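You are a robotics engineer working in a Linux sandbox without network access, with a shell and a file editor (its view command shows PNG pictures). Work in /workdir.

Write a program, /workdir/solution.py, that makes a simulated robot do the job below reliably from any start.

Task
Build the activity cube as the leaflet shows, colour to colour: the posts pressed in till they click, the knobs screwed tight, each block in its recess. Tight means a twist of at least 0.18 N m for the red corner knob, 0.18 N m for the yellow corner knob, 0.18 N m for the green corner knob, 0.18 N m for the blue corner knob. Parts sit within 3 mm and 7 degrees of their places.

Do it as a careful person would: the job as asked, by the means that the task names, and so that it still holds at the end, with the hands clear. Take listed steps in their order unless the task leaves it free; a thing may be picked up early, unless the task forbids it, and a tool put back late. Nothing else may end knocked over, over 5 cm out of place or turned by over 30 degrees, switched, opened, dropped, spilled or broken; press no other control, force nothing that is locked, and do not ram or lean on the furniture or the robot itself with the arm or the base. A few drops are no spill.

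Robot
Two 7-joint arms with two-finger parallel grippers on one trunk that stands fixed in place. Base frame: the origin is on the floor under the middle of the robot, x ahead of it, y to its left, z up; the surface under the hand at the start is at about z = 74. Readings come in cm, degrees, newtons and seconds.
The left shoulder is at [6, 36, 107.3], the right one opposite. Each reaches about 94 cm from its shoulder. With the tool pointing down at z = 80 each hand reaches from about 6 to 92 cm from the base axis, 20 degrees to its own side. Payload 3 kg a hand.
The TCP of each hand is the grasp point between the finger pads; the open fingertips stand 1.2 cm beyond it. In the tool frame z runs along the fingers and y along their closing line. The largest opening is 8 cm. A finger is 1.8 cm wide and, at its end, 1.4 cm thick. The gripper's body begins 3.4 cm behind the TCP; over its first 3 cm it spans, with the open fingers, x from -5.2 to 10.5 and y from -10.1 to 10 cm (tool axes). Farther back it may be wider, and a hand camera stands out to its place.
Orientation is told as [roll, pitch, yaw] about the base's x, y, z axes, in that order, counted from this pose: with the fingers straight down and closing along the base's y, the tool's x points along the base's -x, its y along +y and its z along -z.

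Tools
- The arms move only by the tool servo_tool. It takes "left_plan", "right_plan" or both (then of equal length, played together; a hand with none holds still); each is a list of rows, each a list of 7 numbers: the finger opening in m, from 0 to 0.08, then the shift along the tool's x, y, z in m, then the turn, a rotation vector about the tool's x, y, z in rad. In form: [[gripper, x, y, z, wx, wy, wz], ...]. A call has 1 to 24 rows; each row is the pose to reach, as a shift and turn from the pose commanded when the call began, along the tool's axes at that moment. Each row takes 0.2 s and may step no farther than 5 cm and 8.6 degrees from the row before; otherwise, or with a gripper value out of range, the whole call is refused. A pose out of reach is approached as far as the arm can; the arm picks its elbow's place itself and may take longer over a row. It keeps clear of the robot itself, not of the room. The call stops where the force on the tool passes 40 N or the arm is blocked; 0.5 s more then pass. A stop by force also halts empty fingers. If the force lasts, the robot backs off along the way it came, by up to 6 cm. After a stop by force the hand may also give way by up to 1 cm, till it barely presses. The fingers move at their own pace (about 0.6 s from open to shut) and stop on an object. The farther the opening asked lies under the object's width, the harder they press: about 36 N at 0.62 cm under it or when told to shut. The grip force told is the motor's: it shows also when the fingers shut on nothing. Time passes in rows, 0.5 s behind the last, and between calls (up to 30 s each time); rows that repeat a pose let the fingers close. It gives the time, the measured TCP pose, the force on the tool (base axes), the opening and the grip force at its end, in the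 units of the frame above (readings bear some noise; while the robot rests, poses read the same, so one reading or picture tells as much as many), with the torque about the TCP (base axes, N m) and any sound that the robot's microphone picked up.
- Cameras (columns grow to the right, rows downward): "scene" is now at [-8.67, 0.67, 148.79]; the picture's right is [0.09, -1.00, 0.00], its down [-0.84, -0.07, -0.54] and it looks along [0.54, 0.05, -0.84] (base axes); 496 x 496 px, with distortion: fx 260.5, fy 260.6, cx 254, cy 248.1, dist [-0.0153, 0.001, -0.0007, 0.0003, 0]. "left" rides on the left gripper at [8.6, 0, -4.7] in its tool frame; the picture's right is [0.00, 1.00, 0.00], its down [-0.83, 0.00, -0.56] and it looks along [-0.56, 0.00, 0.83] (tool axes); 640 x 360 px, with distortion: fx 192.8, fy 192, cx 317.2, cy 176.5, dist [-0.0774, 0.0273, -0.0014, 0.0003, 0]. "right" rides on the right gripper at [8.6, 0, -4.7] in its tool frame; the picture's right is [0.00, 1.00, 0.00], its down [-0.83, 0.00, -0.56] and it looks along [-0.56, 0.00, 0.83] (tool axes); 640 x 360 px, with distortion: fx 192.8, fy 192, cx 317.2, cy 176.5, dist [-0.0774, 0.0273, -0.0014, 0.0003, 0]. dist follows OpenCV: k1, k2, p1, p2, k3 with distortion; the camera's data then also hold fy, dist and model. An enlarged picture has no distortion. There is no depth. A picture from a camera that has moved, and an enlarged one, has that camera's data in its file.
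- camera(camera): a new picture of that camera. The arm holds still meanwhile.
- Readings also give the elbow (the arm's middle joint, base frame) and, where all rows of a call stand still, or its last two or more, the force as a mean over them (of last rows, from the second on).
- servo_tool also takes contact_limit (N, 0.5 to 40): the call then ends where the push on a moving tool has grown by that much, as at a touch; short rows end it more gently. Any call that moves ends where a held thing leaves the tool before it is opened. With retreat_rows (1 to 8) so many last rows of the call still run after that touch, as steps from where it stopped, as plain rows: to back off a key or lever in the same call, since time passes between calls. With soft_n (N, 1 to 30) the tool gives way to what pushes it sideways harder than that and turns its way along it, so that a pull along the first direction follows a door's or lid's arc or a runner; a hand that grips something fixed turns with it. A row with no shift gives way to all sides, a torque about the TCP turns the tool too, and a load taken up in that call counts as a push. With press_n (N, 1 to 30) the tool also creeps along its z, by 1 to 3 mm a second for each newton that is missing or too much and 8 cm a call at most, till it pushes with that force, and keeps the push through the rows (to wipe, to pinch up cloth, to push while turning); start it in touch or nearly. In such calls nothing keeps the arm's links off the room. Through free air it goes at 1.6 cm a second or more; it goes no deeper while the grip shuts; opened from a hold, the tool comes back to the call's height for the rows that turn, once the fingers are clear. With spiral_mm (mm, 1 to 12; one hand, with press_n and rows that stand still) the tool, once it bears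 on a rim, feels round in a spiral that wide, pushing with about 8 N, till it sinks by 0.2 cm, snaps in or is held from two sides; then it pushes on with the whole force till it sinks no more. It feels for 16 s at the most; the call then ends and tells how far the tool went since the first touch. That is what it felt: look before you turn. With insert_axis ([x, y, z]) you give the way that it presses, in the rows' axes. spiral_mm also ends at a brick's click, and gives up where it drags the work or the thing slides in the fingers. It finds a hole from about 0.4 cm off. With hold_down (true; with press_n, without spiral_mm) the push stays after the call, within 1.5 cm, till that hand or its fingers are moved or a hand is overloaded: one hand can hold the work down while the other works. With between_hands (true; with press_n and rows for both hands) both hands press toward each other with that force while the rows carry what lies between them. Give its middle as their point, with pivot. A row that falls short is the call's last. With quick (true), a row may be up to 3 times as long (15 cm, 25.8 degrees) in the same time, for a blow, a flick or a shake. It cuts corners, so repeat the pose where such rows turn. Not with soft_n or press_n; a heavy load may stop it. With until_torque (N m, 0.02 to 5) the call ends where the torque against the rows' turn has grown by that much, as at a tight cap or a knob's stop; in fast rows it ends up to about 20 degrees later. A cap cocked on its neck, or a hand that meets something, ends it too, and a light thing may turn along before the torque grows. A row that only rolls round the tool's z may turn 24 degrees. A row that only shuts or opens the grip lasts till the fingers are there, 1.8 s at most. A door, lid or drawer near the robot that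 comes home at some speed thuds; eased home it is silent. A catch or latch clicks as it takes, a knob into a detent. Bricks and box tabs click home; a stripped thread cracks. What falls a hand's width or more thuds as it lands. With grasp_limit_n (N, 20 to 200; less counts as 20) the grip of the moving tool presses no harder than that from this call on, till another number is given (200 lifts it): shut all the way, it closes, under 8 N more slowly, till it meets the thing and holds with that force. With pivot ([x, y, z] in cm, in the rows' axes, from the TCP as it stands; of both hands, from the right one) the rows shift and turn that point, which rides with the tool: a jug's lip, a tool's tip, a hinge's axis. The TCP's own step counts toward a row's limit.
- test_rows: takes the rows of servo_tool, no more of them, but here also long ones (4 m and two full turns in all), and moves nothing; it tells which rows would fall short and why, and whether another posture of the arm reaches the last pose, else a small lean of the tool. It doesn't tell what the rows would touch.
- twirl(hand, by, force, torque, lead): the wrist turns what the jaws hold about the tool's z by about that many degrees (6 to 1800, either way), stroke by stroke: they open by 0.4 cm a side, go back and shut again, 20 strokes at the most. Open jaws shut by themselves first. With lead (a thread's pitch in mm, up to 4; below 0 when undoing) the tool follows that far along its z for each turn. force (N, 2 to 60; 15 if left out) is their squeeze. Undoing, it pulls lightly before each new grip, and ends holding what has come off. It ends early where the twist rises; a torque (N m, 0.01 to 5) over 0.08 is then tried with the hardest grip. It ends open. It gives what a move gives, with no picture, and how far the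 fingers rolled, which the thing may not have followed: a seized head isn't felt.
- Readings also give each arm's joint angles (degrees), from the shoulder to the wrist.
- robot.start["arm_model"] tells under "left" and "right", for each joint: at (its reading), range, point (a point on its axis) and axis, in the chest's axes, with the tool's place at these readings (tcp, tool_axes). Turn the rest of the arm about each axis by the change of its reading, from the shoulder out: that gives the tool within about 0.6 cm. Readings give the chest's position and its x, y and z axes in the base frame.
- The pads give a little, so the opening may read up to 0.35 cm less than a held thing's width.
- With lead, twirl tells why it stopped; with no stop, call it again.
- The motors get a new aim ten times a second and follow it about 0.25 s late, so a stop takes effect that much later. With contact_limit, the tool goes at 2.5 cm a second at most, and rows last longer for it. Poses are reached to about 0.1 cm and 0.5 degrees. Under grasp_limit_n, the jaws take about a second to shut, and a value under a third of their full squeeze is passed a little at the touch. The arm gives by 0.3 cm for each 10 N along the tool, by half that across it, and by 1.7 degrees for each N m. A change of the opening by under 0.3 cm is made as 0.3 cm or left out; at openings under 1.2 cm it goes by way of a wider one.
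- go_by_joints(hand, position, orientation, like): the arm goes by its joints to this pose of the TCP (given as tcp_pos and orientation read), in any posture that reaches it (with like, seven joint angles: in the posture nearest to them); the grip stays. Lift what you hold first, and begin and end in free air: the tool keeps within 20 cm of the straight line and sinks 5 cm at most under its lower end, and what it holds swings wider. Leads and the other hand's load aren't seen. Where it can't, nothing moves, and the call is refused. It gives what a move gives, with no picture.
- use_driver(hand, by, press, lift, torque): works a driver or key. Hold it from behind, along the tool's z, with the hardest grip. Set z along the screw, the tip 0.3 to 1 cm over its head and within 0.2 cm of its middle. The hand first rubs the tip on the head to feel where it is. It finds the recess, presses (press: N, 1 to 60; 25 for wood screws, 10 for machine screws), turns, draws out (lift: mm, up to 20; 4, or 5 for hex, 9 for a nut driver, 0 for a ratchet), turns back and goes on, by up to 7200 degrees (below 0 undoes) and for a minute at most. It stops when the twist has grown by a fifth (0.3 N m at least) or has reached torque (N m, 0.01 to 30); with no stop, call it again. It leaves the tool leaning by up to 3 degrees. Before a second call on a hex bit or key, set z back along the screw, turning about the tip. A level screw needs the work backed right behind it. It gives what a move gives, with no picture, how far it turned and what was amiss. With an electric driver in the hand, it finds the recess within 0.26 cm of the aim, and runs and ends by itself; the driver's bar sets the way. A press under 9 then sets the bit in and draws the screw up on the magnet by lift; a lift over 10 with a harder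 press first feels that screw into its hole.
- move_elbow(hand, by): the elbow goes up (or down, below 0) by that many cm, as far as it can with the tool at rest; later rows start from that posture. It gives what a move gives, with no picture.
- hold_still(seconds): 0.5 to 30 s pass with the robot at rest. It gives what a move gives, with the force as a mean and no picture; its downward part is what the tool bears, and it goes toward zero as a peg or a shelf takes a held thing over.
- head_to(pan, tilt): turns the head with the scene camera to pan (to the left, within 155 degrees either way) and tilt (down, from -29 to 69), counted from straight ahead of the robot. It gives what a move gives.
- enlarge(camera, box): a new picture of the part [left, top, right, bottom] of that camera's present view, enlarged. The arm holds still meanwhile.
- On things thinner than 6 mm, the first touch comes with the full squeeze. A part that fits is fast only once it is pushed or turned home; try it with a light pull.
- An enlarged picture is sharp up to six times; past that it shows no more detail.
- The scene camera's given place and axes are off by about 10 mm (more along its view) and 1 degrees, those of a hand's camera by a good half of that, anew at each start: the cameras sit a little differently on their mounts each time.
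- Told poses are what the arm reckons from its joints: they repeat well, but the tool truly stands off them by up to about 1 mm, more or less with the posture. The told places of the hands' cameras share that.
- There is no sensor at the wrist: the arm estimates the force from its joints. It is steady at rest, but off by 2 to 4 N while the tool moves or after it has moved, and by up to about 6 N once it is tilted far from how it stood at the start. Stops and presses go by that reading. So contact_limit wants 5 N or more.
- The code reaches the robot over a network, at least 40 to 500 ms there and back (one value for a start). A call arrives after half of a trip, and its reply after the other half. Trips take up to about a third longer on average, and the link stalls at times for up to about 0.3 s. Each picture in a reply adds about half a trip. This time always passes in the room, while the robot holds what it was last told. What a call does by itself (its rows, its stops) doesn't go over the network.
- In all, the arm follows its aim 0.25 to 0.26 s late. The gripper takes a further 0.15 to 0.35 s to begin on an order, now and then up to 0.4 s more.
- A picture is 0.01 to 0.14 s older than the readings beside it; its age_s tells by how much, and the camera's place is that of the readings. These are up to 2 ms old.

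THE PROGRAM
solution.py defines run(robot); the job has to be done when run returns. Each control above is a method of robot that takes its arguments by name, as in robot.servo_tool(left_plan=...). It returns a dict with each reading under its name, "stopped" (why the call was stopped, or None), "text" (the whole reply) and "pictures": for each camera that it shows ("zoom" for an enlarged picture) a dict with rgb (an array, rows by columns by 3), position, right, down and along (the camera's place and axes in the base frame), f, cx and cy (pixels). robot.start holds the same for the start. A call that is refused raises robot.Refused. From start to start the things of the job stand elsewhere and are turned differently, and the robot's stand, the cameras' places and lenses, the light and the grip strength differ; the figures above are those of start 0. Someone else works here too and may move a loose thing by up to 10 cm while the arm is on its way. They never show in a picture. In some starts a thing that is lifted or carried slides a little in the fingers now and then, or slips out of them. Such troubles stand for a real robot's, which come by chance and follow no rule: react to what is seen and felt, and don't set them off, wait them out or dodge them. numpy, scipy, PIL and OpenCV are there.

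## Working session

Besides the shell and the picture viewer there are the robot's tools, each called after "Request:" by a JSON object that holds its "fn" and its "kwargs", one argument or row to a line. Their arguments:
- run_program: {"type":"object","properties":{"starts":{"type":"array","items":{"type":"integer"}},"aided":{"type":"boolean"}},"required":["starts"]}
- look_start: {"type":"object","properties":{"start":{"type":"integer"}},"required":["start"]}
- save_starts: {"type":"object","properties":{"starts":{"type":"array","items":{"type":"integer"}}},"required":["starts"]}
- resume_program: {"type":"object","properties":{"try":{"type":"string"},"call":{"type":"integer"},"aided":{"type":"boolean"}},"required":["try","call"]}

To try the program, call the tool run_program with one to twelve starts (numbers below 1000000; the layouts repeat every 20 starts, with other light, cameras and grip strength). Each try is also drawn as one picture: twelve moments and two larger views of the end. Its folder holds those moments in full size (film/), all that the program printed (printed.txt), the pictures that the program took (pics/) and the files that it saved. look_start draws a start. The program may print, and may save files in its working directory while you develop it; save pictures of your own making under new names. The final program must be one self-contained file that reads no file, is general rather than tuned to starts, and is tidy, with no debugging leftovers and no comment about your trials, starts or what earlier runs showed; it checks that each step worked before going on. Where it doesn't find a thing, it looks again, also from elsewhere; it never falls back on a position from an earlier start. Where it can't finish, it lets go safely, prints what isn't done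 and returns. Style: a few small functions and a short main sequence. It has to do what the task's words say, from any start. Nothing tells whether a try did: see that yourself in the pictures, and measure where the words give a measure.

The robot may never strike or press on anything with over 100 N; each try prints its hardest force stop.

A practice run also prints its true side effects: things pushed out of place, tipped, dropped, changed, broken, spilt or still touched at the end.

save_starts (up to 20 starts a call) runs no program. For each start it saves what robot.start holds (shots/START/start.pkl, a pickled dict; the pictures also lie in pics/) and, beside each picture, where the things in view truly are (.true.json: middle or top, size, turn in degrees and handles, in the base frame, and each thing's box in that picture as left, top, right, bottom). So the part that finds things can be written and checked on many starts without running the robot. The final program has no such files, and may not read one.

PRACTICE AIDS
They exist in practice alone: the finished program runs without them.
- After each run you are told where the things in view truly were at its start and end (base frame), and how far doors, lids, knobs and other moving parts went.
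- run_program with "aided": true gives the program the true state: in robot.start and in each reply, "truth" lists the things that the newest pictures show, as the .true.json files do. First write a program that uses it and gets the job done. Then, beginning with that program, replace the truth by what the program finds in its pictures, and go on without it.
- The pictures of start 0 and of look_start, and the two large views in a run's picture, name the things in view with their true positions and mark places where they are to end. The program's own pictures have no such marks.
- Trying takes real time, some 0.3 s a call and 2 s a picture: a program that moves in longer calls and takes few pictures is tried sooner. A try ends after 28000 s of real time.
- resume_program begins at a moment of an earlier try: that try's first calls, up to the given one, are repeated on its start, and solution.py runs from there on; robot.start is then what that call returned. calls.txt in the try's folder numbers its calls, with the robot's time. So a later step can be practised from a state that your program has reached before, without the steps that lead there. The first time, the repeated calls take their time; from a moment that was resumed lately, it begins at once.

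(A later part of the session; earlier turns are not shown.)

```bash
cd /workdir && sed -n 420,900p cube.py
```

```text
    return parallax @ (second - first)[:2] / (parallax @ parallax)


# ---------------------------------------------------------------- the robot

SHOULDER = np.array([6, 36, 107.3])     # the left one
WRIST_BACK, WRIST_IN = 20.7, 8.8        # from the TCP to the wrist joint: along the fingers, and toward the shoulder
WRIST_FREE = -130, 40                   # angles of the last joint that leave it room both ways
FOLDED = 21.9                           # the wrist comes no nearer to the shoulder
REACH = 77.5                            # from a shoulder, with the fingers down and some room to spare
CLEAR = 90.0                            # over the top of everything but the leaflet
HIGH = 103.0                            # where the hand may turn any way with a part in it
JAWS = box((-.9, 0, .9), np.linspace(-1, 1, 15), (1.2, 0, -1.2, -2.4))     # y: in halves of their outer width
WRIST = np.vstack([box(np.linspace(-3.2, 3.2, 5), np.linspace(-10.1, 10.1, 15), (-3.4, -6.5, -9.5)),
                   box(np.linspace(-5.2, 10.5, 11), range(-4, 5, 2), (-3.4, -6.5, -9.5)),
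                   prism(16, [(-z, 5.5) for z in range(12, 28, 2)])])


class Eye:
    """What carries a camera. `told` is where the robot says that the camera is."""

    def __init__(self, robot, camera, lens):
        self.robot, self.camera, self.lens = robot, camera, lens
        self.fix, self.gain = np.eye(4), np.array([1, 1, 1.12])

    def look(self, shape, pose, margin=1.0):
        """An enlarged picture of the shape, with a margin round it."""
        local, lens = carry(inv(self.told @ self.fix), np.vstack(bodies(shape, pose))), self.lens
        rays = np.vstack([(local[:, :2] + d) / np.maximum(local[:, 2:], 2) for d in (-margin, margin)]).clip(-1.8, 1.8)
        square = (rays ** 2).sum(1, keepdims=True).clip(0, 2)
        bent = rays * (1 + lens["dist"][0] * square + lens["dist"][1] * square ** 2)
        size = np.array(lens["rgb"].shape[1::-1])
        pixels = (bent * lens["f"] + [lens["cx"], lens["cy"]]).clip(0, size)
        half = size * np.clip((np.ptp(pixels, axis=0) / size).max(), 1 / 6, 0.9) / 2
        middle = np.clip((pixels.min(0) + pixels.max(0)) / 2, half, size - half)
        window = np.r_[middle - half, middle + half].round().astype(int).tolist()
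        return View(self.robot.enlarge(camera=self.camera, box=window)["pictures"]["zoom"], self.fix, self.gain)

    def balance(self, view, base):
        """Sets the colours right by the bare wood of the base."""
        spots = view.project(carry(base, box(range(-2, 3), (-6, -2, 0, 2, 6), (2,))))[0]
        wood = np.median(sample(view.rgb, spots[None])[0], axis=0) / self.gain + 1
        self.gain = np.clip(WOOD * wood[1] / wood, (0.88, 1, 1.03), (1.07, 1, 1.25))


class Head(Eye):
    """The scene camera, which overlooks the table."""

    def __init__(self, robot):
        robot.head_to(pan=0, tilt=50)
        super().__init__(robot, "scene", robot.camera(camera="scene")["pictures"]["scene"])
        self.told = camera_pose(self.lens)

    def agree(self, seen, true):
        """Corrects the camera's pose by one thing whose pose is known better."""
        self.fix = inv(self.told) @ true @ inv(seen) @ self.told @ self.fix


class Arm(Eye):
    """One arm with its gripper and camera."""

    def __init__(self, robot, side):
        super().__init__(robot, side, robot.start["pictures"][side])
        self.side, self.sign, self.reply = side, 1 if side == "left" else -1, robot.start
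        self.easy_yaw, self.mount = -50 * self.sign, inv(self.pose) @ camera_pose(self.lens)
        self.opening, self.holding, self.parked, self.clicked = 8.0, None, False, False

    @property
    def told(self):
        return self.pose @ self.mount

    @property
    def pose(self):
        return tool(*self.reply[self.side + "_tcp_pos"], *self.reply[self.side + "_orientation"][::-1])

    @property
    def width(self):
        return self.reply[self.side + "_width"]

    def call(self, name, **arguments):
        try:
            self.reply, self.parked = getattr(self.robot, name)(**arguments), False
        except self.robot.Refused as refusal:
            raise Setback(f"the robot refused a move: {refusal}") from None
        self.clicked |= "snap" in self.reply["text"]
        stopped = self.reply["stopped"] or ""
        if self.holding and ("left the tool" in stopped or self.width < self.holding - 0.45):
            self.holding = None
            raise Slip("it slipped out of the fingers")
        return stopped

    def rows(self, steps):
        return np.array([[self.opening / 100, *(s[:3] / 100), *np.radians(s[3:])] for s in steps]).tolist()

    def play(self, steps, **options):
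        return self.call("servo_tool", **{self.side + "_plan": self.rows(steps)}, **options)

    def hinge(self, pose):
        """The level axis across the way from the shoulder to the pose."""
        x, y, _ = pose[:3, 3] - SHOULDER * (1, self.sign, 1)
        return np.array([-y, x, 0]) / np.hypot(x, y)

    def too_near(self, pose):
        """Whether the arm would have to fold more tightly than it can."""
        wrist = pose[:3, 3] - WRIST_BACK * pose[:3, 2] + WRIST_IN * np.cross(self.hinge(pose), pose[:3, 2])
        return norm(wrist - SHOULDER * (1, self.sign, 1)) < FOLDED

    def leaned(self, pose):
        """The pose, leaned outward about the TCP as far as it is too near."""
        for lean in np.arange(0, 25, 0.5):
            turned = nudge([*pose[:3, 3], *lean * self.hinge(pose)]) @ frame(*-pose[:3, 3]) @ pose
            if not self.too_near(turned):
                break
        return turned

    def go(self, target, stride=4.0, rest=2, **options):
        """Straight to the pose. Only a move with a contact limit may end early; then it tells so."""
        target = self.leaned(target)
        for _ in range(8):
            step = step_of(inv(self.pose) @ target)
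            count = int(max(1, np.ceil(norm(step[:3]) / stride), np.ceil(norm(step[3:]) / 8)))
            stopped = self.play([step * min(1, (k + 1) / count) for k in range(count + rest)][:24], **options)
            require(not stopped or "contact_limit" in options, "the arm was stopped on its way: " + stopped, Stall)
            if stopped or count + rest <= 24:
                break
        require(stopped or norm(target[:3, 3] - self.pose[:3, 3]) < 3, "the place is out of reach", Stall)
        return bool(stopped)

    def reaches(self, poses):
        """Whether the arm could go through these poses from where it is."""
        steps = [step_of(inv(self.pose) @ pose) for pose in poses]
        reply = self.robot.test_rows(**{self.side + "_plan": self.rows(steps)})
        return self.side + " hand would fall short" not in reply

    def settle(self, target, tip):
        """Goes to the pose and corrects till the point `tip` of the tool is there."""
        self.go(target)
        for _ in range(3):
            off = carry(target, tip) - carry(self.pose, tip)
            if norm(off[:2]) < 0.04:
                return
            self.go(frame(*0.8 * off) @ self.pose)
        require(norm(off) < 0.3, "the place is out of reach")

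    def lower(self, by, stride, limit):
        """Down till it touches something; tells whether it did."""
        return self.go(frame(z=-by) @ self.pose, stride, rest=1, contact_limit=limit)

    def rise(self, height, slack=0.5):
        if self.pose[2, 3] < height - slack:
            self.go(frame(z=height - self.pose[2, 3]) @ self.pose, 1.5 if self.holding else 4, rest=0)

    def travel(self, target, height):
        """Up to the height, across, and cautiously down to the pose, turning the wrist the way it has room."""
        self.rise(height)
        if abs(wrap(yaw_of(self.pose) - self.easy_yaw) - wrap(yaw_of(target) - self.easy_yaw)) > 170:
            self.go(tool(*self.pose[:3, 3], self.easy_yaw), rest=0)
        if target[2, 3] > height - 0.5:
            self.go(target)
        else:
            self.go(frame(z=height - target[2, 3]) @ target, rest=0)
            require(not self.go(target, 1.0, contact_limit=15), "something is in the hand's way")

    def park(self):
        """Out of the head camera's way, and back to the upright posture that the arm drifts from as it works."""
        if not self.parked:
            place, wrist = [42, 45 * self.sign, 105], self.reply[self.side + "_joint angles"][-1]
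            self.rise(100)
            if not WRIST_FREE[0] < wrist < WRIST_FREE[1]:
                self.go(self.pose @ frame(yaw=np.clip(wrist, *WRIST_FREE) - wrist), rest=0)
            if self.reaches([tool(*place)]):
                self.go(tool(*place))
            with suppress(Setback):
                self.call("go_by_joints", hand=self.side, position=place, orientation=[0, 0, 0],
                          like=[14 * self.sign, -30, 0, 152, 0, 58, 14 * self.sign])
        self.parked = True

    def grip(self, opening, **options):
        self.opening, self.holding = opening, None
        return self.play([np.zeros(6)] * 4, **options)

    def take(self, width):
        self.grip(0)
        require(abs(self.width - width) < 0.3, "the fingers did not close on it")
        self.holding, self.clicked = width, False

    def let_go(self):
        """Opens the fingers, after setting down what they still hold."""
        if self.holding:
            with suppress(Setback):
                self.lower(self.pose[2, 3] - TABLE, 0.3, 8)
        self.grip(min(8.0, self.width + 1.4))

    def drag(self, top, shift, opening=0, give=0):
        """Sets the fingertips on the top of a thing, which may tip by `give`, and slides it under a light push."""
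        self.opening = opening
        self.travel(frame(z=2.2) @ top, self.pose[2, 3])
        self.grip(opening)
        require(self.lower(2.2 + give, 0.15, 8), "it is no longer where it was")
        step = np.r_[shift @ self.pose[:3, :3], 0, 0, 0]
        self.play([step * share for share in np.linspace(0.04, 1, 24)], press_n=6)
        self.rise(top[2, 3] + 4)

    def insert(self, held, there, depth, play, spirals):
        """Lowers the held thing into its place; tells whether it went home.

        If it meets the rim, it is pushed once for each of `spirals`, feeling round by that many mm."""
        def gap():
            return (inv(there) @ self.pose @ held)[2, 3]

        self.settle(there @ frame(z=depth + 0.4) @ inv(held), held[:3, 3])
        touched = self.lower(gap() + 1.3, 0.12, 8)
        for spiral in spirals:
            if gap() > play and not self.clicked:
                self.play([np.zeros(6)] * 5, press_n=8, **({"spiral_mm": spiral} if spiral else {}))
                if play < gap() < depth - 0.8:
                    self.lower(gap() + 1.3, 0.12, 8)
        aside = norm((inv(there) @ self.pose @ held)[:2, 3])
        return self.clicked or touched and -0.9 < gap() < play and aside < 0.55

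    def twirl(self, by, lead, **options):
        """Turns what stands between the fingers; tells whether the twist stopped it, and how far it went."""
        width, self.holding = self.holding or self.opening - 1.5, None
        stopped = self.call("twirl", hand=self.side, by=by, lead=lead, **options)
        require(self.width > width - 0.5, "it fell off its thread")
        turned = abs(self.reply["fingers rolled"])
        self.grip(width + 1.5)
        return "twist" in stopped, turned

    def fingers(self):
        """Room round both fingers, where no outline can be trusted."""
        inner = self.width / 2 - 0.1
        return [carry(self.pose, box((-1.05, 1.05), (s * inner, s * (inner + 1.8)), (-4, 1.35))) for s in (-1, 1)]

    def calibrate(self, shape, pose):
        """Finds how the camera really sits on the hand from views of a thing that lies still; returns its pose."""
        seen = []
        for x, y, height, yaw in ((-3, 0, 27, 0), (-1, 9, 17, 0), (-1, -8, 17, 0), (-1, 0, 17, 70), (-7, 0, 17, 0),
                                  (1, 2, 17, -90), (-8, 2, 25, -90), (0, 0, 22, -170), (0, 0, 22, -45)):
            self.go(tool(pose[0, 3] + x, pose[1, 3] + y * self.sign, TABLE + height, yaw * self.sign), rest=3)
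            view = self.look(shape, pose, 1.5 if seen else 4)
            there, share = seek(view, shape, pose, 5, 10, (1, 1, 1, 2, 2, 5))
            require(share > 0.4, "the base is not where it was seen")
            pose = pose if seen else frame(*there[:2, 3], TABLE, yaw_of(there))
            marks = trace(view, shape, there, 0.12)
            seen.append((view, marks[marks[:, 7] > 0][::2]))

        def errors(step):
            return np.concatenate([misfit(v, m, pose @ nudge(step[6:]), v.told @ nudge(step[:6])) for v, m in seen])

        weights = np.concatenate([marks[:, 8] for _, marks in seen])
        step = adjust(errors, weights, (3, 3, 3, 6, 6, 6, 3, 3, 0, 0, 0, 10), 0.05)
        require(np.percentile(np.abs(errors(step)), 85) < 0.1, "the views of the base disagree")
        self.fix = nudge(step[:6])
        self.balance(view, there)
        return pose @ nudge(step[6:])


# ---------------------------------------------------------------- the parts

class Part:
    """shape, grasp: in its own frame, foot at z = 0. seat: in the cube's frame. period: turn that changes nothing."""
    stand_off = (0, 0, 9)       # from the grasp to the first look at it
    last_look = 3.0             # height over the grasp of the last look
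    pick_yaw = place_yaw = 0    # of the right hand, where nothing is in its way; the left one mirrors them
    drift, swivel = 0.04, 0.3   # how far it may sit shifted across the fingers, and turned about them
    pivot = 0                   # and how far it may have swung between them
    play = 0.4                  # it is in if it ends no higher over its seat than this
    spirals = (0, 3, 4)         # how it is helped over the rim of its seat
    tries = 3                   # how often it is offered to its seat before it is taken anew
    loose = True                # it waits in no holder, so it may stand on the tray or beside it
    shortfalls = (0.3, 0.3)     # for each round of tries to take it: how far over the grasp the fingers may stop
    askew = 35                  # how far the closing jaws can turn it, once it has toppled
    spots = box((0,), (0,), (0.4, 1))   # where it may then be held: from the grasp, in the tool's axes
    tips = (0, -15, 15, -28, 28)        # and how far from upright it may be set down

    @property
    def waiting(self):
        """Its shape where it waits on the tray."""
        return getattr(self, "stand", self.shape)

    @property
    def colour(self):
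        return self.shape[0][0]

    def turned(self, pose, yaw):
        """Its poses that look like this one; first those in which the hand holds it at about this yaw."""
        options = [pose @ frame(yaw=turn) for turn in np.arange(0, 360, max(self.period, 22.5))]
        return sorted(options, key=lambda option: abs(wrap(yaw_of(option @ self.grasp) - yaw)))

    def trim(self, change, bumped):
        """How far to correct its place along the tool's x, after it was seen to have moved by `change` in the hand."""
        return 0

    def footing(self, views, pose, landing):
        """How much speaks for this end of the toppled part being its foot."""
        return pose[2, 2]

    def fasten(self, arm, there):
        pass

    def added_to(self, model, seat):
        """The cube's model with this part in it."""
        return model + moved(self.shape, seat)


class Post(Part):
    period, width, entry, play, loose = 90, 2.2, 1.2, 0.35, False
    last_look, drift, shortfalls = 5.0, 0, (0.3,)
    askew, spots, tips = 48, box((0,), (0,), (0.4, 1.6, 4, 6.5, 8)), (0, -90, 90)
    grasp = tool(z=9.1)

    def __init__(self, colour):
        self.name, self.seat = colour + " post", frame(*6.8 * np.array(CORNERS[colour]), 0.8)
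        rib = np.vstack([box((.36, 1.1), (.36, 1.1), (0, 9.13)), box((.52, 1.1), (.52, 1.1), (9.63,))])
        core, foot = box((-.6, .6), (-.6, .6), (0, 9.63)), box((-1.1, 1.1), (-1.1, 1.1), (0, 1.2))
        self.shape = [(colour, body) for body in [rib * (i, j, 1) for i, j in CORNERS.values()] + [core, foot]]
        self.shape.append((None, prism(8, [(9.63, .5), (12.1, .5)])))
        self.stand = [(colour, np.maximum(body, (-9, -9, 2.1))) for colour, body in self.shape[:5]]
        self.stand += [self.shape[-1], (None, box((-2, 2), (-2, 2), (0, 2.3)))]

    def footing(self, views, pose, landing):
        """How much the pictures differ from their surroundings where it would have its stud."""
        contrast = 0
        for view in views:
            line, depth = view.project(carry(pose, box((0,), (0,), np.linspace(10.3, 11.7, 8))))
            across = (line[-1] - line[0])[::-1] * (1, -1)
            across *= view.f / depth.mean() / (norm(across) + 1e-9)
            strip = sample(view.rgb, line[:, None] + np.array([-0.85, -0.3, 0, 0.3, 0.85])[:, None] * across)
            contrast += np.minimum(*[norm(strip[:, 1:4] - strip[:, [k]], axis=2).max(1) for k in (0, 4)]).mean()
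        return contrast

    def fasten(self, arm, there):
        for _ in range(2):
            for push in (12, 17, 22, 26, 30, 30):
                if not arm.clicked:
                    require((inv(there @ self.grasp) @ arm.pose)[2, 3] < 1.2, "it gives way under the push")
                    arm.play([np.zeros(6)] * 5, press_n=push)
            if not arm.clicked:
                arm.lower(1.5, 0.07, 40)
            if arm.clicked:
                return
            arm.grip(self.width + 0.8)
            arm.take(self.width)
        raise Setback("it did not click")


class Panel(Part):
    period, width, entry, play, loose = 180, 0.6, 8.5, 1.2, False
    drift, pivot, spirals, tries, shortfalls = 0.3, 4, (), 5, (0.3,)
    stand_off, pick_yaw, place_yaw = (0, -7, 8), 90, 45
    askew, spots, tips = 53, box((-4.7, -3.3, -1.6, 0, 1.6, 3.3, 4.7), (0,), (0.5, 1.9, 3.3, 4.7, 6.1)), (0, -90, 90)
    grasp = tool(z=7.5, yaw=90)

    def __init__(self, colour, x, y):
        self.name, self.seat = colour + " panel", frame(6.8 * x, 6.8 * y, 2.0, 90 * y)
        board = box((-.28, .28), (-6.1, 6.1), (0, 8.4))
        faces = [(colour, box((x,), (-6.07, 6.07), (0.03, 8.37))) for x in (-.28, .28)]
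        rims = [("wood", board[side]) for side in (board[:, 2] > 0, board[:, 1] > 0, board[:, 1] < 0)]
        self.shape = faces + rims + [(None, board)]

    def trim(self, change, bumped):
        """Seen edge-on, a small shift is mostly the camera's error. An end that met a post has been swung up by it."""
        if bumped:
            return 0.1 * np.sign(change[4]) * (abs(change[4]) > 0.15)
        return -np.clip(0.65 * (change[0] + self.grasp[2, 3] * np.radians(change[4])), -0.11, 0.11)

    def footing(self, views, pose, landing):
        return -norm(pose[:3, 3] - landing)

    def added_to(self, model, seat):
        return model + moved(self.shape[-1:], seat)


class Lid(Part):
    name, period, width, entry, swivel = "lid", 360, 2.35, 2.4, 3
    grasp, seat = tool(z=3.1), frame(z=10.5)
    shape = plate(1.42, 6.8, 1.745) + [(None, prism(12, [(1.4, 1.2), (4, 1.2)]))]

    def added_to(self, model, seat):
        return moved(self.shape, seat)


class Knob(Part):
    period, width, entry, play, spirals = 45, 2.6, 1.0, 0.95, (0,)
    pick_yaw = place_yaw = 90
    grasp, shortfalls = tool(z=1.4), (0.3, 0.95)        # the second round may stop on the tray's rim

    def __init__(self, colour):
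        self.name, self.seat = colour + " knob", frame(*6.8 * np.array(CORNERS[colour]), 11.92)
        self.shape = [(colour, prism(8, [(0, 1.14), (.22, 1.357), (1.55, 1.357), (1.84, 1.18), (2, .7)], 22.5))]

    def footing(self, views, pose, landing):
        return fit(views, self.shape, pose, TOPPLED)[1] + 0.3 * pose[2, 2]

    def fasten(self, arm, there):
        """Starts it under a light push, and turns it down its six turns till a second try finds it tight too.

        One that binds much sooner sits askew and is begun again."""
        arm.play([step_of(frame(yaw=max(0, turn))) for turn in range(-30, 140, 10)], press_n=7)
        rolled, stops, lead = 130, 0, 1.25
        for _ in range(10):
            torque, force = (0.3, 15) if rolled < 2600 else (0.25, 40) if rolled < 4200 else (0.2, 40)
            tight, turned = arm.twirl(1800, lead, torque=torque, force=force)
            rolled, lead = rolled + turned, 0.2
            if tight and rolled < 1500:
                rolled, lead = max(0, rolled - arm.twirl(-rolled, -1.25)[1]), 1.25
                continue
            arm.go(tool(*arm.pose[:2, 3], there[2, 3] + 1.5, yaw_of(arm.pose) + 45))
            stops += tight
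            if tight and (stops > 1 or arm.twirl(60, lead, torque=0.2, force=40)[0]):
                return
        require(stops, "it did not get tight")


class Block(Part):
    entry, play = 0.8, 0.3

    def __init__(self, colour, sides, radius, x, y):
        self.name, self.seat, self.period = colour + " block", frame(x, y, 11.12), 360 / sides
        turn, inner = 45 * (sides == 4), radius * np.cos(np.pi / sides)
        bevel = radius * (1 - 0.1 / inner)
        self.shape = [(colour, prism(sides, [(0, bevel), (.1, radius), (2.9, radius), (3, bevel)], turn))]
        if sides == 3:
            self.width, self.grasp = radius + inner, tool((radius - inner) / 2, 0, 2.6, 90)
        else:
            self.width, self.grasp = 2 * inner, tool(z=2.6)
        self.pick_yaw, self.place_yaw = 90, 90 * bool(y)


BASE = plate(2.0, 3.94, 1.11)
# The tray of the panels, from the middle of the posts' holder: its floor, its rim, that holder, the panels' pegs.
RACK = ([box((-13.9, 13.9), ys, (0, z)) for ys, z in (((-8.2, 18.5), 0), ((-8.2, -7.8), 1), ((18.1, 18.5), 1))]
        + [box((13.5 * s, 13.9 * s), (-8.2, 18.5), (0, 1)) for s in (-1, 1)] + [box((-12.2, 12.2), (-2, 2), (0, 1.6))]
        + [box((x - .9, x + .9), (y - .5, y + .5), (0, 2.6)) for x in (-9.3, -3.1, 3.1, 9.3) for y in (7.1, 13.9)])
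PARTS = ([Post(colour) for colour in CORNERS]
         + [Panel("pink", 0, 1), Panel("teal", 1, 0), Panel("purple", 0, -1), Panel("orange", -1, 0), Lid()]
         + [Knob(colour) for colour in CORNERS]
         + [Block("yellow", 6, 1.668, 0, 5), Block("green", 3, 2.086, 4.65, 0),
            Block("blue", 4, 1.904, 0, -5), Block("red", 32, 1.47, -5, 0)])


# ---------------------------------------------------------------- the work

class Bench:
    """The robot, and what it knows of the cube: its pose and what it looks like so far."""

    def __init__(self, robot):
        self.left, self.right = self.arms = Arm(robot, "left"), Arm(robot, "right")
        self.head = Head(robot)
        self.model, self.cube, self.home = BASE, None, None
        self.levels = dict.fromkeys(PARTS, TRAY)        # the height of what each part stands on
        self.sources = {}                               # where each part stood when it was first taken

    def built_before(self, part):
        return moved(BASE + shape_of({done: done.seat for done in PARTS[:PARTS.index(part)]}), self.cube)

    def rack(self):
        """The bodies of the panels' tray, placed by where the posts stood in it; none till all were taken."""
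        posts = np.array([pose[:2, 3] for part, pose in self.sources.items() if isinstance(part, Post)])
        if len(posts) < 4:
            return []
        along = posts[posts[:, 0].argmax()] - posts[posts[:, 0].argmin()]
        yaw = np.degrees(np.arctan2(along[1], along[0])) + 180 * (posts[0, 1] > self.home[1])
        return [carry(frame(*posts.mean(0), TRAY, yaw), body) for body in RACK]

    def surveys(self, shape, period, z, possible):
        """Likely poses of the shape, each from new pictures: of the head camera, and of the hands' from the sides."""
        for cameras in ([self.head] * 2, [self.head] * 2, self.arms, [self.head] * 2, self.arms):
            for arm in self.arms:
                arm.park()
            pose = likeliest(cameras, shape, period, z, possible)
            if pose is not None:
                yield pose

    def find_cube(self):
        pose = next(self.surveys(self.model, 360, TABLE, lambda *_: True), None)
        require(pose is not None, "the cube is not to be seen")
        self.cube = pose

    def on_table(self, spot):
```

```bash
cd /workdir && sed -n 900,1529p cube.py | head -c 29500
```

```text
    def on_table(self, spot):
        """Whether what seems to be there is neither on the floor nor a picture on the leaflet behind the cube."""
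        x, y = spot[:2] - self.home
        return x > -25 and (x < 13 or abs(y) > 25)

    def in_the_open(self, view, pose):
        """Whether it is on the table, and no part of the cube."""
        top = np.vstack([body for _, body in self.model])[:, 2].max()
        cube = carry(self.cube, box((-8.8, 8.8), (-8.8, 8.8), (0, top)))
        return self.on_table(pose[:3, 3]) and not blocked(view.pose[:3, 3], carry(pose, [[0, 0, 1]]), cube)[0]

    def track(self, arm, hidden=()):
        """Measures the cube with this hand's camera; tells whether it was there."""
        view, hidden = arm.look(self.model, self.cube), arm.fingers() + list(hidden)
        guess = frame(*self.cube[:2, 3], TABLE, yaw_of(self.cube))
        pose, share = fit(view, self.model, guess, (1, 1, 0.05, 0, 0, 5), hidden)
        if share < 0.6:
            pose, share = max((pose, share), seek(view, self.model, guess, 3, 10, hidden=hidden), key=lambda f: f[1])
        if share > 0.45:
            self.cube = pose
        return share > 0.45

    def sight_cube(self, arm):
        """Measures the cube from above with an empty hand, and looks for it first if it has been moved."""
        for _ in range(2):
            (self.left if arm is self.right else self.right).park()
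            arm.opening = 8.0
            arm.travel(self.cube @ tool(z=CLEAR + 2.5 - TABLE), CLEAR + 2)
            if self.track(arm):
                return
            self.find_cube()
        raise Setback("the cube cannot be made out")

    def calibrate(self, arm):
        self.find_cube()
        self.head.balance(self.head.look(BASE, self.cube, 2), self.cube)
        seen, self.cube = self.cube, arm.calibrate(BASE, self.cube)
        self.head.agree(seen, self.cube)
        self.home = self.cube[:2, 3]

    def overreach(self):
        """How far the cube has to come nearer for both hands to reach all its corners."""
        posts = carry(self.cube, box((-6.8, 6.8), (-6.8, 6.8), (0,)))
        return (posts[:, 0] - 6 - np.sqrt(REACH ** 2 - (posts[:, 1] + 36) ** 2)).max()

    def draw_near(self, arm):
        """Slides the bare base toward the robot, with two fingers behind its far edge."""
        for _ in range(4):
            self.sight_cube(arm)
            if self.overreach() < 0.5:
                return
            behind = frame(*self.cube[:3, 3], wrap(yaw_of(self.cube), 90)) @ tool(10.5, 0, 1.8)
            arm.travel(frame(z=3) @ behind, CLEAR - 5)
            require(not arm.lower(3, 0.5, 10), "something is in the way behind the base")
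            pull = self.overreach() + 0.3
            arm.go(frame(-pull - 0.8) @ arm.pose, 0.4, contact_limit=20)
            arm.go(frame(1) @ arm.pose)
            self.cube = frame(-pull) @ self.cube
        raise Setback("the base stays out of reach")

    def ways_to(self, arm, part, pose):
        """The yaws in which the hand can take the part without meeting the cube, the handiest first."""
        def free(hand):
            x, y, z = np.abs(carry(inv(self.cube) @ hand, WRIST)).T
            return not part.loose or np.all((np.maximum(x, y) > 9.8) | (z > 15))

        hands = [option @ part.grasp for option in part.turned(pose, -arm.sign * part.pick_yaw)]
        return [yaw_of(hand) for hand in hands if free(hand)]


def sight(arm, part, pose, enough=(0.65, 0.5)):
    """The hand camera's view of the part from above and its pose in that view, if it stands near this pose."""
    arm.opening = part.width + 1.6
    for needed in enough:
        pose = part.turned(pose, -arm.sign * part.pick_yaw)[0]
        arm.travel(pose @ part.grasp @ frame(*np.multiply(part.stand_off, (1, -1, -1))), CLEAR + 2)
        view = arm.look(part.waiting, pose, 4)
        pose, share = seek(view, part.waiting, pose, 4, min(part.period / 2, 60), hidden=arm.fingers())
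        if share > needed:
            return view, pose
        if share < 0.25:
            break
    return None


def locate(bench, part):
    """The arm that is to take the part, and its sighting of it."""
    empty = []

    def possible(view, pose):
        return bench.in_the_open(view, pose) and all(norm(pose[:2, 3] - place) > 1.5 for place in empty)

    for guess in bench.surveys(part.waiting, part.period, bench.levels[part], possible):
        arm = bench.left if guess[1, 3] > bench.cube[1, 3] else bench.right
        sighting = sight(arm, part, guess)
        if sighting:
            return arm, sighting
        empty.append(guess[:2, 3])
    raise Setback("it is not to be seen")


def sight_again(arm, part, pose):
    sighting = sight(arm, part, pose)
    require(sighting, "it is no longer where it was")
    return sighting


def reach_for(arm, part, sighting, yaw):
    """Takes a last look from close by and lowers the open fingers round the part, unless they bump; gives its pose."""
    pose = part.turned(sighting[1], yaw)[0]
    hand = pose @ part.grasp
    arm.travel(frame(z=part.last_look) @ hand, arm.pose[2, 3])
    view = arm.look(part.waiting, pose)
    pose, share = fit(view, part.waiting, pose, hidden=arm.fingers())
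    if share < 0.55:
        sought = seek(view, part.waiting, pose, 2, 15, hidden=arm.fingers())
        pose, share = max((pose, share), sought, key=lambda f: f[1])
    require(share > 0.33 and norm(pose[:2, 3] - sighting[1][:2, 3]) < 1.6, "it is no longer where it was")
    lift = lift_between([sighting, (view, pose)])
    if part.loose and 0.25 < abs(lift) < 2.5:
        ray = pose[:3, 3] + (0, 0, 1.2) - view.pose[:3, 3]
        pose, _ = fit(view, part.waiting, frame(*ray * lift / ray[2]) @ pose, hidden=arm.fingers())
    pose = part.turned(pose, yaw_of(hand))[0]
    arm.settle(frame(z=2.5) @ pose @ part.grasp, (0, 0, 0))
    arm.go(pose @ part.grasp, 0.4, rest=1, contact_limit=10)
    return pose


def make_room(arm, part, pose, yaw):
    """Slides the part along the fingers' closing line, away from another that is in a finger's way; gives its pose."""
    hand = part.turned(pose, yaw)[0] @ part.grasp
    others = shape_of(neighbours(part, [arm.look(part.shape, pose, 6)], pose[:3, 3]))
    across, along, _ = np.vstack([np.zeros((0, 3)), *bodies(others, inv(hand))]).T
    in_the_way = along[(np.abs(across) < 1.5) & (np.abs(along) < part.width / 2 + 2.4)]
    if not len(in_the_way):
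        return pose
    shift, top = -2.5 * np.sign(in_the_way.mean()) * hand[:3, 1], np.vstack(bodies(part.shape, pose))[:, 2].max()
    arm.drag(frame(z=top - hand[2, 3]) @ hand, shift)
    return frame(*shift) @ pose


def pick(bench, arm, part, sighting):
    """Takes the part that was sighted, from a side that has room; returns its pose as it stood and in the hand."""
    arm.opening = part.width + 1.6
    for shortfall in part.shortfalls:
        yaws = bench.ways_to(arm, part, sighting[1])
        for yaw in yaws[:5]:
            pose = reach_for(arm, part, sighting, yaw)
            off = step_of(inv(arm.pose) @ pose @ part.grasp)
            if off[2] < shortfall:
                with suppress(Setback):
                    arm.take(part.width)
                    return pose, nudge(off * (1, 0, 1, 0, 1, 0)) @ inv(part.grasp)
                arm.grip(part.width + 1.6)
            sighting = sight_again(arm, part, pose)
        if part.loose and yaws:
            sighting = sight_again(arm, part, make_room(arm, part, sighting[1], yaws[0]))
    raise Setback("the fingers find no room beside it")


def in_hand(arm, part, held, doubt):
    """The part's pose in the hand as the hand's camera shows it now; it may have slid down between the fingers."""
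    view = arm.look(part.shape, arm.pose @ held, 1.5)
    hand = view.told @ inv(arm.mount)
    pose, share = hand, 0.0
    tight = np.array([part.drift, .1, .4, .3, part.pivot, part.swivel])
    for slack in [tight, np.maximum(tight, (.2, 0, 0, 0, 2, 0))][doubt:]:
        for slide in (0, 0.5, 1, 1.5) if share < 0.55 else ():
            found = fit(view, moved(part.shape, held), hand @ frame(z=slide), slack, arm.fingers(), 0.5)
            if found[1] > share + 0.04:
                pose, share = found
    require(share > 0.3, "it cannot be made out in the hand")
    return inv(hand) @ pose @ held


def hover(bench, arm, part, held, seat):
    """Brings the held part over its seat, a panel beside it, and measures the cube from there."""
    aside = frame(*seat[:2, 3] * 0.6 * isinstance(part, Panel), part.entry + 2.5)
    for _ in range(3):
        arm.travel(bench.cube @ aside @ seat @ inv(held), CLEAR + part.grasp[2, 3])
        if isinstance(part, Lid) or bench.track(arm, bodies(part.shape, arm.pose @ held)):
            return
        bench.find_cube()
    raise Setback("the cube cannot be made out")


def place(bench, arm, part, held):
    """Sets the held part into its seat; returns the seat in the cube's frame."""
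    seat = inv(bench.cube) @ part.turned(bench.cube @ part.seat, -arm.sign * part.place_yaw)[0]
    trim = np.eye(4)
    for attempt in range(part.tries):
        hover(bench, arm, part, held, seat)
        before, held = held, in_hand(arm, part, held, attempt == 1)
        trim[0, 3] += part.trim(step_of(held @ inv(before)), attempt > 0)
        if isinstance(part, Panel):
            arm.go(bench.cube @ seat @ frame(z=part.entry + 2.5) @ inv(trim @ held), rest=0)
        if arm.insert(trim @ held, bench.cube @ seat, part.entry, part.play, part.spirals):
            return seat
    raise Setback("it does not go into its place")


def put_back(arm, part, held, source):
    """Returns the held part to where it was taken, or else sets it down where the hand is."""
    try:
        arm.travel(source @ frame(z=4) @ inv(held), CLEAR + part.grasp[2, 3])
        with suppress(Setback):
            held = in_hand(arm, part, held, False)
        arm.insert(held, source, 2.7, 0.5, (0,) if part.loose else part.spirals)
        arm.grip(part.width + 1.4)
    except Setback:
        arm.let_go()


def astray(bench, arm, part, seat):
    """Looks at the part that was let go. Gives nothing if it sits in its seat, and else the view and its pose."""
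    before, bench.model = bench.model, part.added_to(bench.model, seat)
    for height in (6, 10):
        spot = (bench.cube if isinstance(part, Panel) else bench.cube @ seat)[:2, 3]
        level = (bench.cube @ seat @ part.grasp)[2, 3] + height + 2 * isinstance(part, Panel)
        arm.travel(tool(*spot, level, yaw_of(arm.pose)), level)
        bench.track(arm)
        there = bench.cube @ seat
        view = arm.look(part.shape, there, 1.5)
        hidden = arm.fingers() + ([] if isinstance(part, Lid) else bodies(before, bench.cube))
        pose, share = max((fit(view, part.shape, there @ frame(z=z), (.2, .2, .5, 2, 2, 10), hidden)
                           for z in (0, 0.8)), key=lambda found: found[1])
        off = step_of(inv(there) @ pose)
        if share > 0.45 and np.all(np.abs([*off[:5], wrap(off[5], part.period)]) < (.4, .4, .3, 4, 4, 7)):
            return None
    bench.model = before
    require(share > 0.4, "it is not in its place")
    return view, frame(*pose[:3, 3], yaw_of(pose))


# ---------------------------------------------------------------- a part that has toppled

APPROACH = [frame(z=-back) for back in (5, 2.5, 0)]
ASKEW = [frame(z=0.6) @ nudge([0, 0, 0, tilt, 0, twist]) @ frame(z=-0.6)
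         for tilt, twist in product(range(-70, 71, 10), range(-60, 61, 15))]


def cost_of(option):
    return option[0]


def look_round(bench, arm, spot):
    """Wide views of the spot from five sides."""
    views, arm.opening = [], 8.0
    for turn in (144, 72, 0, -72, -144):
        hand = tool(*spot[:2], CLEAR + 3, arm.easy_yaw + turn) @ frame(3)
        with suppress(Setback):
            arm.travel(frame(min(0, bench.home[0] + 9 - hand[0, 3])) @ hand, CLEAR + 3)
            views.append(arm.look([(None, box(*[(-4, 4)] * 3))], frame(*spot), 9))
    return views


def neighbours(part, views, spot):
    """The poses of the later parts that the views show waiting near the spot."""
    poses = {}
    for other in PARTS[PARTS.index(part) + 1:]:
        turn = min(other.period / 2, 60) if other.loose and other.period < 360 else 15
        faint = 0.04 if other.loose else 0.01
        roughs = [(*next(search(view, other.waiting, frame(*spot[:2], TRAY), 22, turn)), view) for view in views]
        found = [seek(view, other.waiting, rough, 2, 5, LEANING) for rough, score, view in roughs if score > faint]
        pose, share = max(found, key=lambda f: f[1], default=(None, 0))
        if share > (0.75 if other.colour == part.colour else 0.4):
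            poses[other] = pose
    return poses


def pose_among(part, views, known, landing):
    """The pose of a part that lies any way round near where it landed, and the share of its outline that agrees."""
    found = [(view, patch, view.ground(patch, TRAY + 3))
             for view in views for patch in patches(view, part.colour, known)]
    found = [(view, patch, at.mean(0), cv2.contourArea(np.float32(at[:, :2]))) for view, patch, at in found
             if norm(at.mean(0) - landing) < 25]
    require(found, "it is not to be seen")
    spot = max(found, key=lambda f: f[3])[2]
    points = np.vstack([body for colour, body in part.shape if colour == part.colour])
    near = {view: [patch for seen, patch, at, _ in found if seen is view and norm(at - spot) < 3 + np.ptp(points) / 2]
            for view in views}
    roughs = tumbled([(view, np.vstack(near[view])) for view in views if near[view]], points, spot)[:8]
    hidden, lying = bodies(known, frame()), frame(*landing[:2], TABLE + part.width / 2, pitch=90)
    roughs += [next(search(view, part.shape, lying, 14, 90))[0] for view in views]
    pose, share = max((fit(views, part.shape, rough, TOPPLED, hidden) for rough in roughs), key=lambda f: f[1])
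    over = pose @ frame(z=points[:, 2].max(), roll=180)
    return max(pose, over, key=lambda end: part.footing(views, end, landing)), share


def examine(bench, arm, part, landing):
    """The pose of a part that has fallen, and those of the parts that wait round it."""
    spot = landing + (0, 0, 3)
    for _ in range(2):
        views = look_round(bench, arm, spot)
        others = neighbours(part, views, spot)
        pose, share = pose_among(part, views, bench.built_before(part) + shape_of(others), landing)
        aimed, spot = spot, np.vstack(bodies(part.shape, pose)).mean(0)
        if share > 0.5 and norm(spot[:2] - aimed[:2]) < 6:
            break
    require(share > 0.33, "it cannot be made out where it fell")
    return pose, others


class Clutter:
    """The heights of the table between its sides, of these bodies on it, and of the leaflet behind the cube's home."""

    def __init__(self, known, home, sides=(-100, 100)):
        known = known + [box((-50, 150), sides, (TABLE,))]
        leaflet = [box((15.5 + k, 36 - k), (-21, 21), (0, 2.8 * k + 2.8)) + (*home, TABLE) for k in range(10)]
        self.ground, heights = self.raised(known), self.raised(known + leaflet)
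        self.near = cv2.dilate(heights, np.ones((3, 3)))
        self.wide = cv2.dilate(np.maximum(heights, np.float32(RIM) * (heights > 0)), np.ones((7, 7)))

    def raised(self, known):
        heights = np.zeros((800, 800), np.float32)
        for body in sorted(known, key=lambda body: body[:, 2].max()):
            cv2.fillConvexPoly(heights, cv2.convexHull(self.cells(body)), float(body[:, 2].max()))
        return heights

    @staticmethod
    def cells(points):
        return np.int32(4 * (points[..., :2] + (50, 100))).clip(0, 799)

    def index(self, points):
        return tuple(self.cells(points).T[::-1])

    def over(self, heights, points):
        return (points[:, 2] - heights[self.index(points)]).min()

    def headroom(self, hand):
        """How high the gripper's body stands over all that, up to 2 cm."""
        return min(2, self.over(self.wide, carry(hand, WRIST)))

    def room(self, hand, opening):
        """The same, but below 0 also if something is in the fingers' way."""
        return self.headroom(hand) if self.over(self.near, carry(hand, JAWS * (1, opening / 2 + 1.4, 1))) > 0.2 else -1


def holds(part):
    """Cost and pose of the tool on the part, swung about the closing line, for all holds that keep it off the palm."""
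    corners = np.vstack(bodies(part.shape, frame()))
    for turn, spot, flip, swing, back in product(np.arange(0, 180, max(part.period, 45)), part.spots, (0, 180),
                                                 range(-180, 180, 10), (0, 0.6)):
        hold = frame(yaw=turn) @ part.grasp @ frame(*spot, flip, swing) @ frame(z=-back)
        if carry(inv(hold), corners)[:, 2].min() > -3.1:
            yield back + (1 + hold[2, 2]) / 2, hold


def pickups(part, pose, hold, clutter, most_askew):
    """Cost, pose and opening of a hand that comes square on, or so little askew that the jaws right the part."""
    corners = np.vstack([body for colour, body in part.shape if colour])
    bulk = box(*[np.linspace(a, b, int((b - a) / 0.3) + 2) for a, b in zip(corners.min(0), corners.max(0))])
    bulk = bulk[norm(bulk - hold[:3, 3], axis=1) < 5]
    juts_out = clutter.ground[clutter.index((pose @ hold)[:3, 3])] < TABLE
    for turn in ASKEW:
        hand, askew = pose @ hold @ turn, np.degrees(np.arccos(min(1, turn[1, 1])))
        if askew < most_askew and hand[2, 2] < 0.1 and (juts_out or abs(hand[2, 1]) < 0.7):
            x, y, z = carry(inv(hold @ turn), bulk).T
            between = (np.abs(x) < 1.1) & (z < 1.35)
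            hand, opening = hand @ frame(y=(y[between].min() + y[between].max()) / 2), np.ptp(y[between]) + 1.2
            if opening < 8 and clutter.room(hand, opening) > 0:
                room = min(clutter.room(hand @ step, opening) for step in APPROACH)
                spin = abs(np.cross(carry(inv(hold), corners.mean(0)), turn[:3, 1])[1]) * askew / 80
                if room > 0:
                    yield askew / 10 + spin + 2 * max(0, z[between].min() + 0.8) - 0.7 * room, hand, opening


def perched(pose):
    """Whether the panel lies level on top of something."""
    return abs(pose[2, 0]) > 0.995 and pose[2, 3] > RIM


def slides(pose, clutter, way, corner):
    """Cost, point to press and shift of each slide along this way that leaves a lying panel flat on the bare table.

    It never goes uphill, nor takes its middle past the corner; the nearer it ends to the table's side, the better."""
    up, heights = pose[:3, 0] * np.sign(pose[2, 0]), clutter.ground.copy()
    board = carry(pose, box((0,), np.arange(-6.4, 6.5, 0.16), np.arange(-0.3, 8.8, 0.16))) - 0.28 * up
    np.minimum.at(heights, clutter.index(board), board[:, 2].clip(TABLE))       # nothing reaches through it
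    bare = cv2.distanceTransform(np.uint8(heights <= TABLE), cv2.DIST_L2, 3) / 4
    board = carry(pose, box((0,), np.linspace(-6, 6, 41), np.linspace(0.1, 8.3, 28))) - 0.28 * up
    middle, rough = board.mean(0), 0
    top = middle + 0.56 * up + (way - (way @ up) * up) * (2 if up[2] < 0.995 else -1 * perched(pose))
    spread, underside, lowest = np.c_[board[:, :2] - middle[:2], np.ones(len(board))], board[:, 2], middle[2]
    for length in np.arange(0.5, 60, 0.5):
        cells, (x, y) = clutter.index(board + length * way), (middle + length * way)[:2] - corner
        if x < 0 or y * way[1] > 0.01 or (heights[cells] - underside).max() > (0.3 if length > 0.5 else 0.5):
            return
        plane = linprog((0, 0, 1), -spread, -heights[cells], bounds=(None, None)).x     # its slopes and height at rest
        if plane[2] > lowest + 0.3:
            return
        underside, lowest, room = spread @ plane, min(lowest, plane[2]), min(2, bare[cells].min())
        rough = rough if room else length
        if room and length > 0.5:
            cost = 0.8 * rough + 12 * max(0, way[0]) + np.hypot(x - 15, 2 * y) / 20 - room
            yield cost, top, length * way + (0, 0, TABLE - middle[2])
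        if rough and room == 2:
            return


def setdowns(part, hold, clearing, clutter):
    """Cost and pose of the part in the clearing: upright, on an edge from where it falls upright, or on its side."""
    corners = np.vstack(bodies(part.shape, frame()))
    for yaw, tip in product(range(0, 360, 45), part.tips):
        pose = frame(*clearing, yaw) @ hold @ frame(pitch=tip) @ inv(hold)
        pose[:3, 3] += clearing - np.r_[carry(pose, corners).mean(0)[:2], carry(pose, corners)[:, 2].min()]
        room = clutter.room(pose @ hold, part.width + 1.6)
        if room > 0:
            yield abs(tip) / 20 - room / 2, pose


def pinch(arm, part, hand):
    """Comes in along the fingers, shuts them, and lifts, so that the part turns square between them."""
    arm.travel(frame(z=6) @ hand @ APPROACH[0], HIGH)
    for target, stride in ((hand @ APPROACH[0], 0.5), (hand, 0.3)):
        if arm.go(target, stride, rest=1, contact_limit=10) and norm(arm.pose[:3, 3] - target[:3, 3]) > 0.6:
            arm.go(arm.pose @ APPROACH[1])
            raise Setback("the fingers bumped into something")
    arm.grip(0)
    arm.go(frame(z=10) @ hand, 1.0)
    arm.take(part.width)


class Rescue:
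    """Gets a part back on its foot that was taken from `source` and left the fingers over `landing`."""

    def __init__(self, bench, arm, part, source, landing):
        self.bench, self.arm, self.part, self.source, self.landing = bench, arm, part, source, landing
        self.station = tool(48, 28 * arm.sign, HIGH, arm.easy_yaw)
        self.clearing = np.r_[bench.home + (-4, 52 * arm.sign), TABLE]
        self.trays = Clutter([box((-14, 20), (-40, 40), (0, 13)) + (*bench.home, TABLE)], bench.home)
        self.tried, self.verdicts, self.corner = [], {}, None

    def withdraw(self):
        """Up, as far as the arm gets, and to the station from which all ways are planned."""
        with suppress(Stall):
            self.arm.rise(HIGH)
        self.arm.travel(self.station, CLEAR)

    def within_reach(self, *way):
        key = tuple((way[-1][:3] * (4, 4, 4, 0.1)).round().ravel()), len(way)
        if key not in self.verdicts and len(self.verdicts) < 300:
            self.verdicts[key] = self.arm.reaches([frame(z=HIGH - way[0][2, 3]) @ way[0], *way])
        return self.verdicts.get(key)

    def plan(self, pose, clutter, most_askew):
        """The hand's pose and opening to take the fallen part, and its pose in the hand; or nothing."""
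        part, options = self.part, []
        for awkward, hold in holds(part):
            ways = list(pickups(part, pose, hold, clutter, most_askew))
            rests = setdowns(part, hold, self.clearing, self.trays) if ways else ()
            for (cost, hand, opening), (more, rest) in product(ways, rests):
                cost += awkward + more + 3 * sum(norm(hand[:3] - old[:3]) < 1.5 for old in self.tried)
                options.append((cost, hand, opening, inv(hold), rest))
        for _, hand, opening, held, rest in sorted(options, key=cost_of):
            if self.within_reach(hand @ APPROACH[0], hand) and self.within_reach(rest @ inv(held)):
                return hand, opening, held
        return None

    def pressers(self, top, way, spread):
        """Poses of the hand on this point of a panel, the handiest first.

        Spread fingers stand in line with the way, the front one higher, so that its edge can't dip between pegs."""
        hands = [tool(yaw=self.arm.easy_yaw + yaw) for yaw in sorted(range(-140, 141, 10), key=abs)]
        if spread:
            return [nudge([*top, *2.5 * np.cross(way, (0, 0, 1))]) @ h for h in hands if abs(h[:3, 1] @ way) > 0.95]
        leans = (0, 0), (20, 0), (-20, 0), (0, -20 * self.arm.sign), (0, 20 * self.arm.sign)
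        return [frame(*top, 0, *lean) @ hand for lean, hand in product(leans, hands)]

    def slide_plan(self, pose, clutter):
        """The hand's pose, shift and opening that slide a lying panel on, till it juts out over the table's side."""
        limits = self.corner + (2.5, -1.5 * self.arm.sign)
        ways = [list(slides(pose, clutter, way, limits)) for way in ring(24, 1, 0)[1:13] * (1, self.arm.sign, 1)]
        best = sorted((min(way, key=cost_of) for way in ways if way), key=cost_of)
        for spread, (_, top, shift) in product((3.0, 0) if perched(pose) else (0,), best):
            across = shift * (1, 1, 0)
            for hand in self.pressers(top, across / norm(across), spread):
                path = [frame(*share * shift) @ hand @ frame(z=-1.2) for share in np.linspace(0, 1, 9)]
                free = all(clutter.headroom(step) > 0 and not self.arm.too_near(step) for step in path)
                if free and self.within_reach(path[0], path[-1]):
                    return hand, across, spread
        return None

    def touch_down(self, held, spot):
        """Lowers the held part onto the spot, in the best pose that the arm manages; gives that pose."""
        arm = self.arm
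        for _, pose in sorted(setdowns(self.part, inv(held), self.clearing, self.trays), key=cost_of):
            pose = frame(*spot - self.clearing) @ pose
            hand = pose @ inv(held)
            self.withdraw()
            if arm.reaches([frame(z=HIGH - hand[2, 3]) @ hand, hand]):
                with suppress(Stall):
                    arm.travel(frame(z=4) @ hand, HIGH)
                    arm.lower(7, 0.25, 7)
                    return pose
        raise Setback("the arm finds no way to set it down")

    def set_down(self, held):
        """Puts the held part on bare table and lets it settle; returns where it stands."""
        arm = self.arm
        try:
            self.withdraw()
            arm.go(tool(*self.clearing[:2] - (5, 17 * arm.sign), HIGH))
            view = arm.look([(None, box((-14, 14), (-14, 14), (0,)))], frame(*self.clearing))
            pose = self.touch_down(held, bare_spot(view, self.clearing))
        finally:
            self.landing = np.r_[(arm.pose @ held)[:2, 3], TRAY]
        for gap in (0.7, 1.6):
            arm.grip(self.part.width + gap)
        self.withdraw()
        return frame(z=TABLE - pose[2, 3]) @ pose

    def find_corner(self):
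        """The table's corner next to this arm."""
        arm, home, side = self.arm, self.bench.home, self.arm.sign
        arm.travel(tool(*home + (-10, 58 * side), HIGH, -90 * side), HIGH)
        view = arm.look([(None, box((-35, 8), (30 * side, 68 * side), (0,)))], frame(*home, TABLE))
        return np.array([table_edge(view, frame(*home + (-18, 42 * side), TABLE, 180))[0],
                         table_edge(view, frame(*home + (-4, 48 * side), TABLE, 90 * side))[1]])

    def survey(self, others):
        """The clutter round the fallen part."""
        bench, self.verdicts = self.bench, {}
        self.withdraw()
        if self.corner is None:
            self.corner = self.find_corner()
            self.withdraw()
        known = bodies(bench.built_before(self.part) + shape_of(others), frame()) + bench.rack()
        return Clutter(known, bench.home, (self.corner[1], -100 * self.arm.sign))

    def fetch(self, pose, others):
        """One try to get the fallen part to the clearing; gives its pose there, or nothing."""
        arm, part, clutter = self.arm, self.part, self.survey(others)
        lying = isinstance(part, Panel) and abs(pose[2, 0]) > 0.88
        plan = lying and self.plan(pose, clutter, 25)
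        slide = lying and not plan and self.slide_plan(pose, clutter)
        if not slide:
            plan = plan or self.plan(pose, clutter, part.askew)
            require(plan, "the hand finds no way to it")
        try:
            if slide:
                self.landing = np.r_[pose[:2, 3], TRAY] + slide[1]
                return arm.drag(*slide, give=1.5)
            hand, arm.opening, held = plan
            self.tried.append(hand)
            pinch(arm, part, hand)
            return self.set_down(held)
        except Setback as trouble:
            print("Setback:", trouble)
            arm.let_go()

    def sighting(self):
        """A new sighting of the part, which is first set down elsewhere if it has toppled or stands by the cube."""
        bench, arm, part = self.bench, self.arm, self.part
        sighting = not part.loose and sight(arm, part, self.source, (0.72,))
        for _ in range(10):
            if sighting:
                break
            pose, others = examine(bench, arm, part, self.landing)
            if pose[2, 2] < 0.998 or not bench.ways_to(arm, part, pose):
                pose = self.fetch(pose, others)
            if pose is not None and pose[2, 2] > 0.8:
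                sighting = sight(arm, part, frame(*pose[:3, 3], yaw_of(pose)))
        require(sighting, "it cannot be stood up")
        bench.levels[part] = sighting[1][2, 3]
        return sighting


# ---------------------------------------------------------------- the sequence

def install(bench, part):
    """Finds the part, takes it to its seat and makes sure that it is in."""
    if isinstance(part, Lid):
        bench.sight_cube(bench.left)
    arm, sighting = locate(bench, part)
    for _ in range(4):
        source, held = pick(bench, arm, part, sighting)
        bench.sources.setdefault(part, source)
        try:
            seat = place(bench, arm, part, held)
            part.fasten(arm, bench.cube @ seat)
        except Setback as trouble:
            require(arm.holding or isinstance(trouble, Slip), trouble)
 
```

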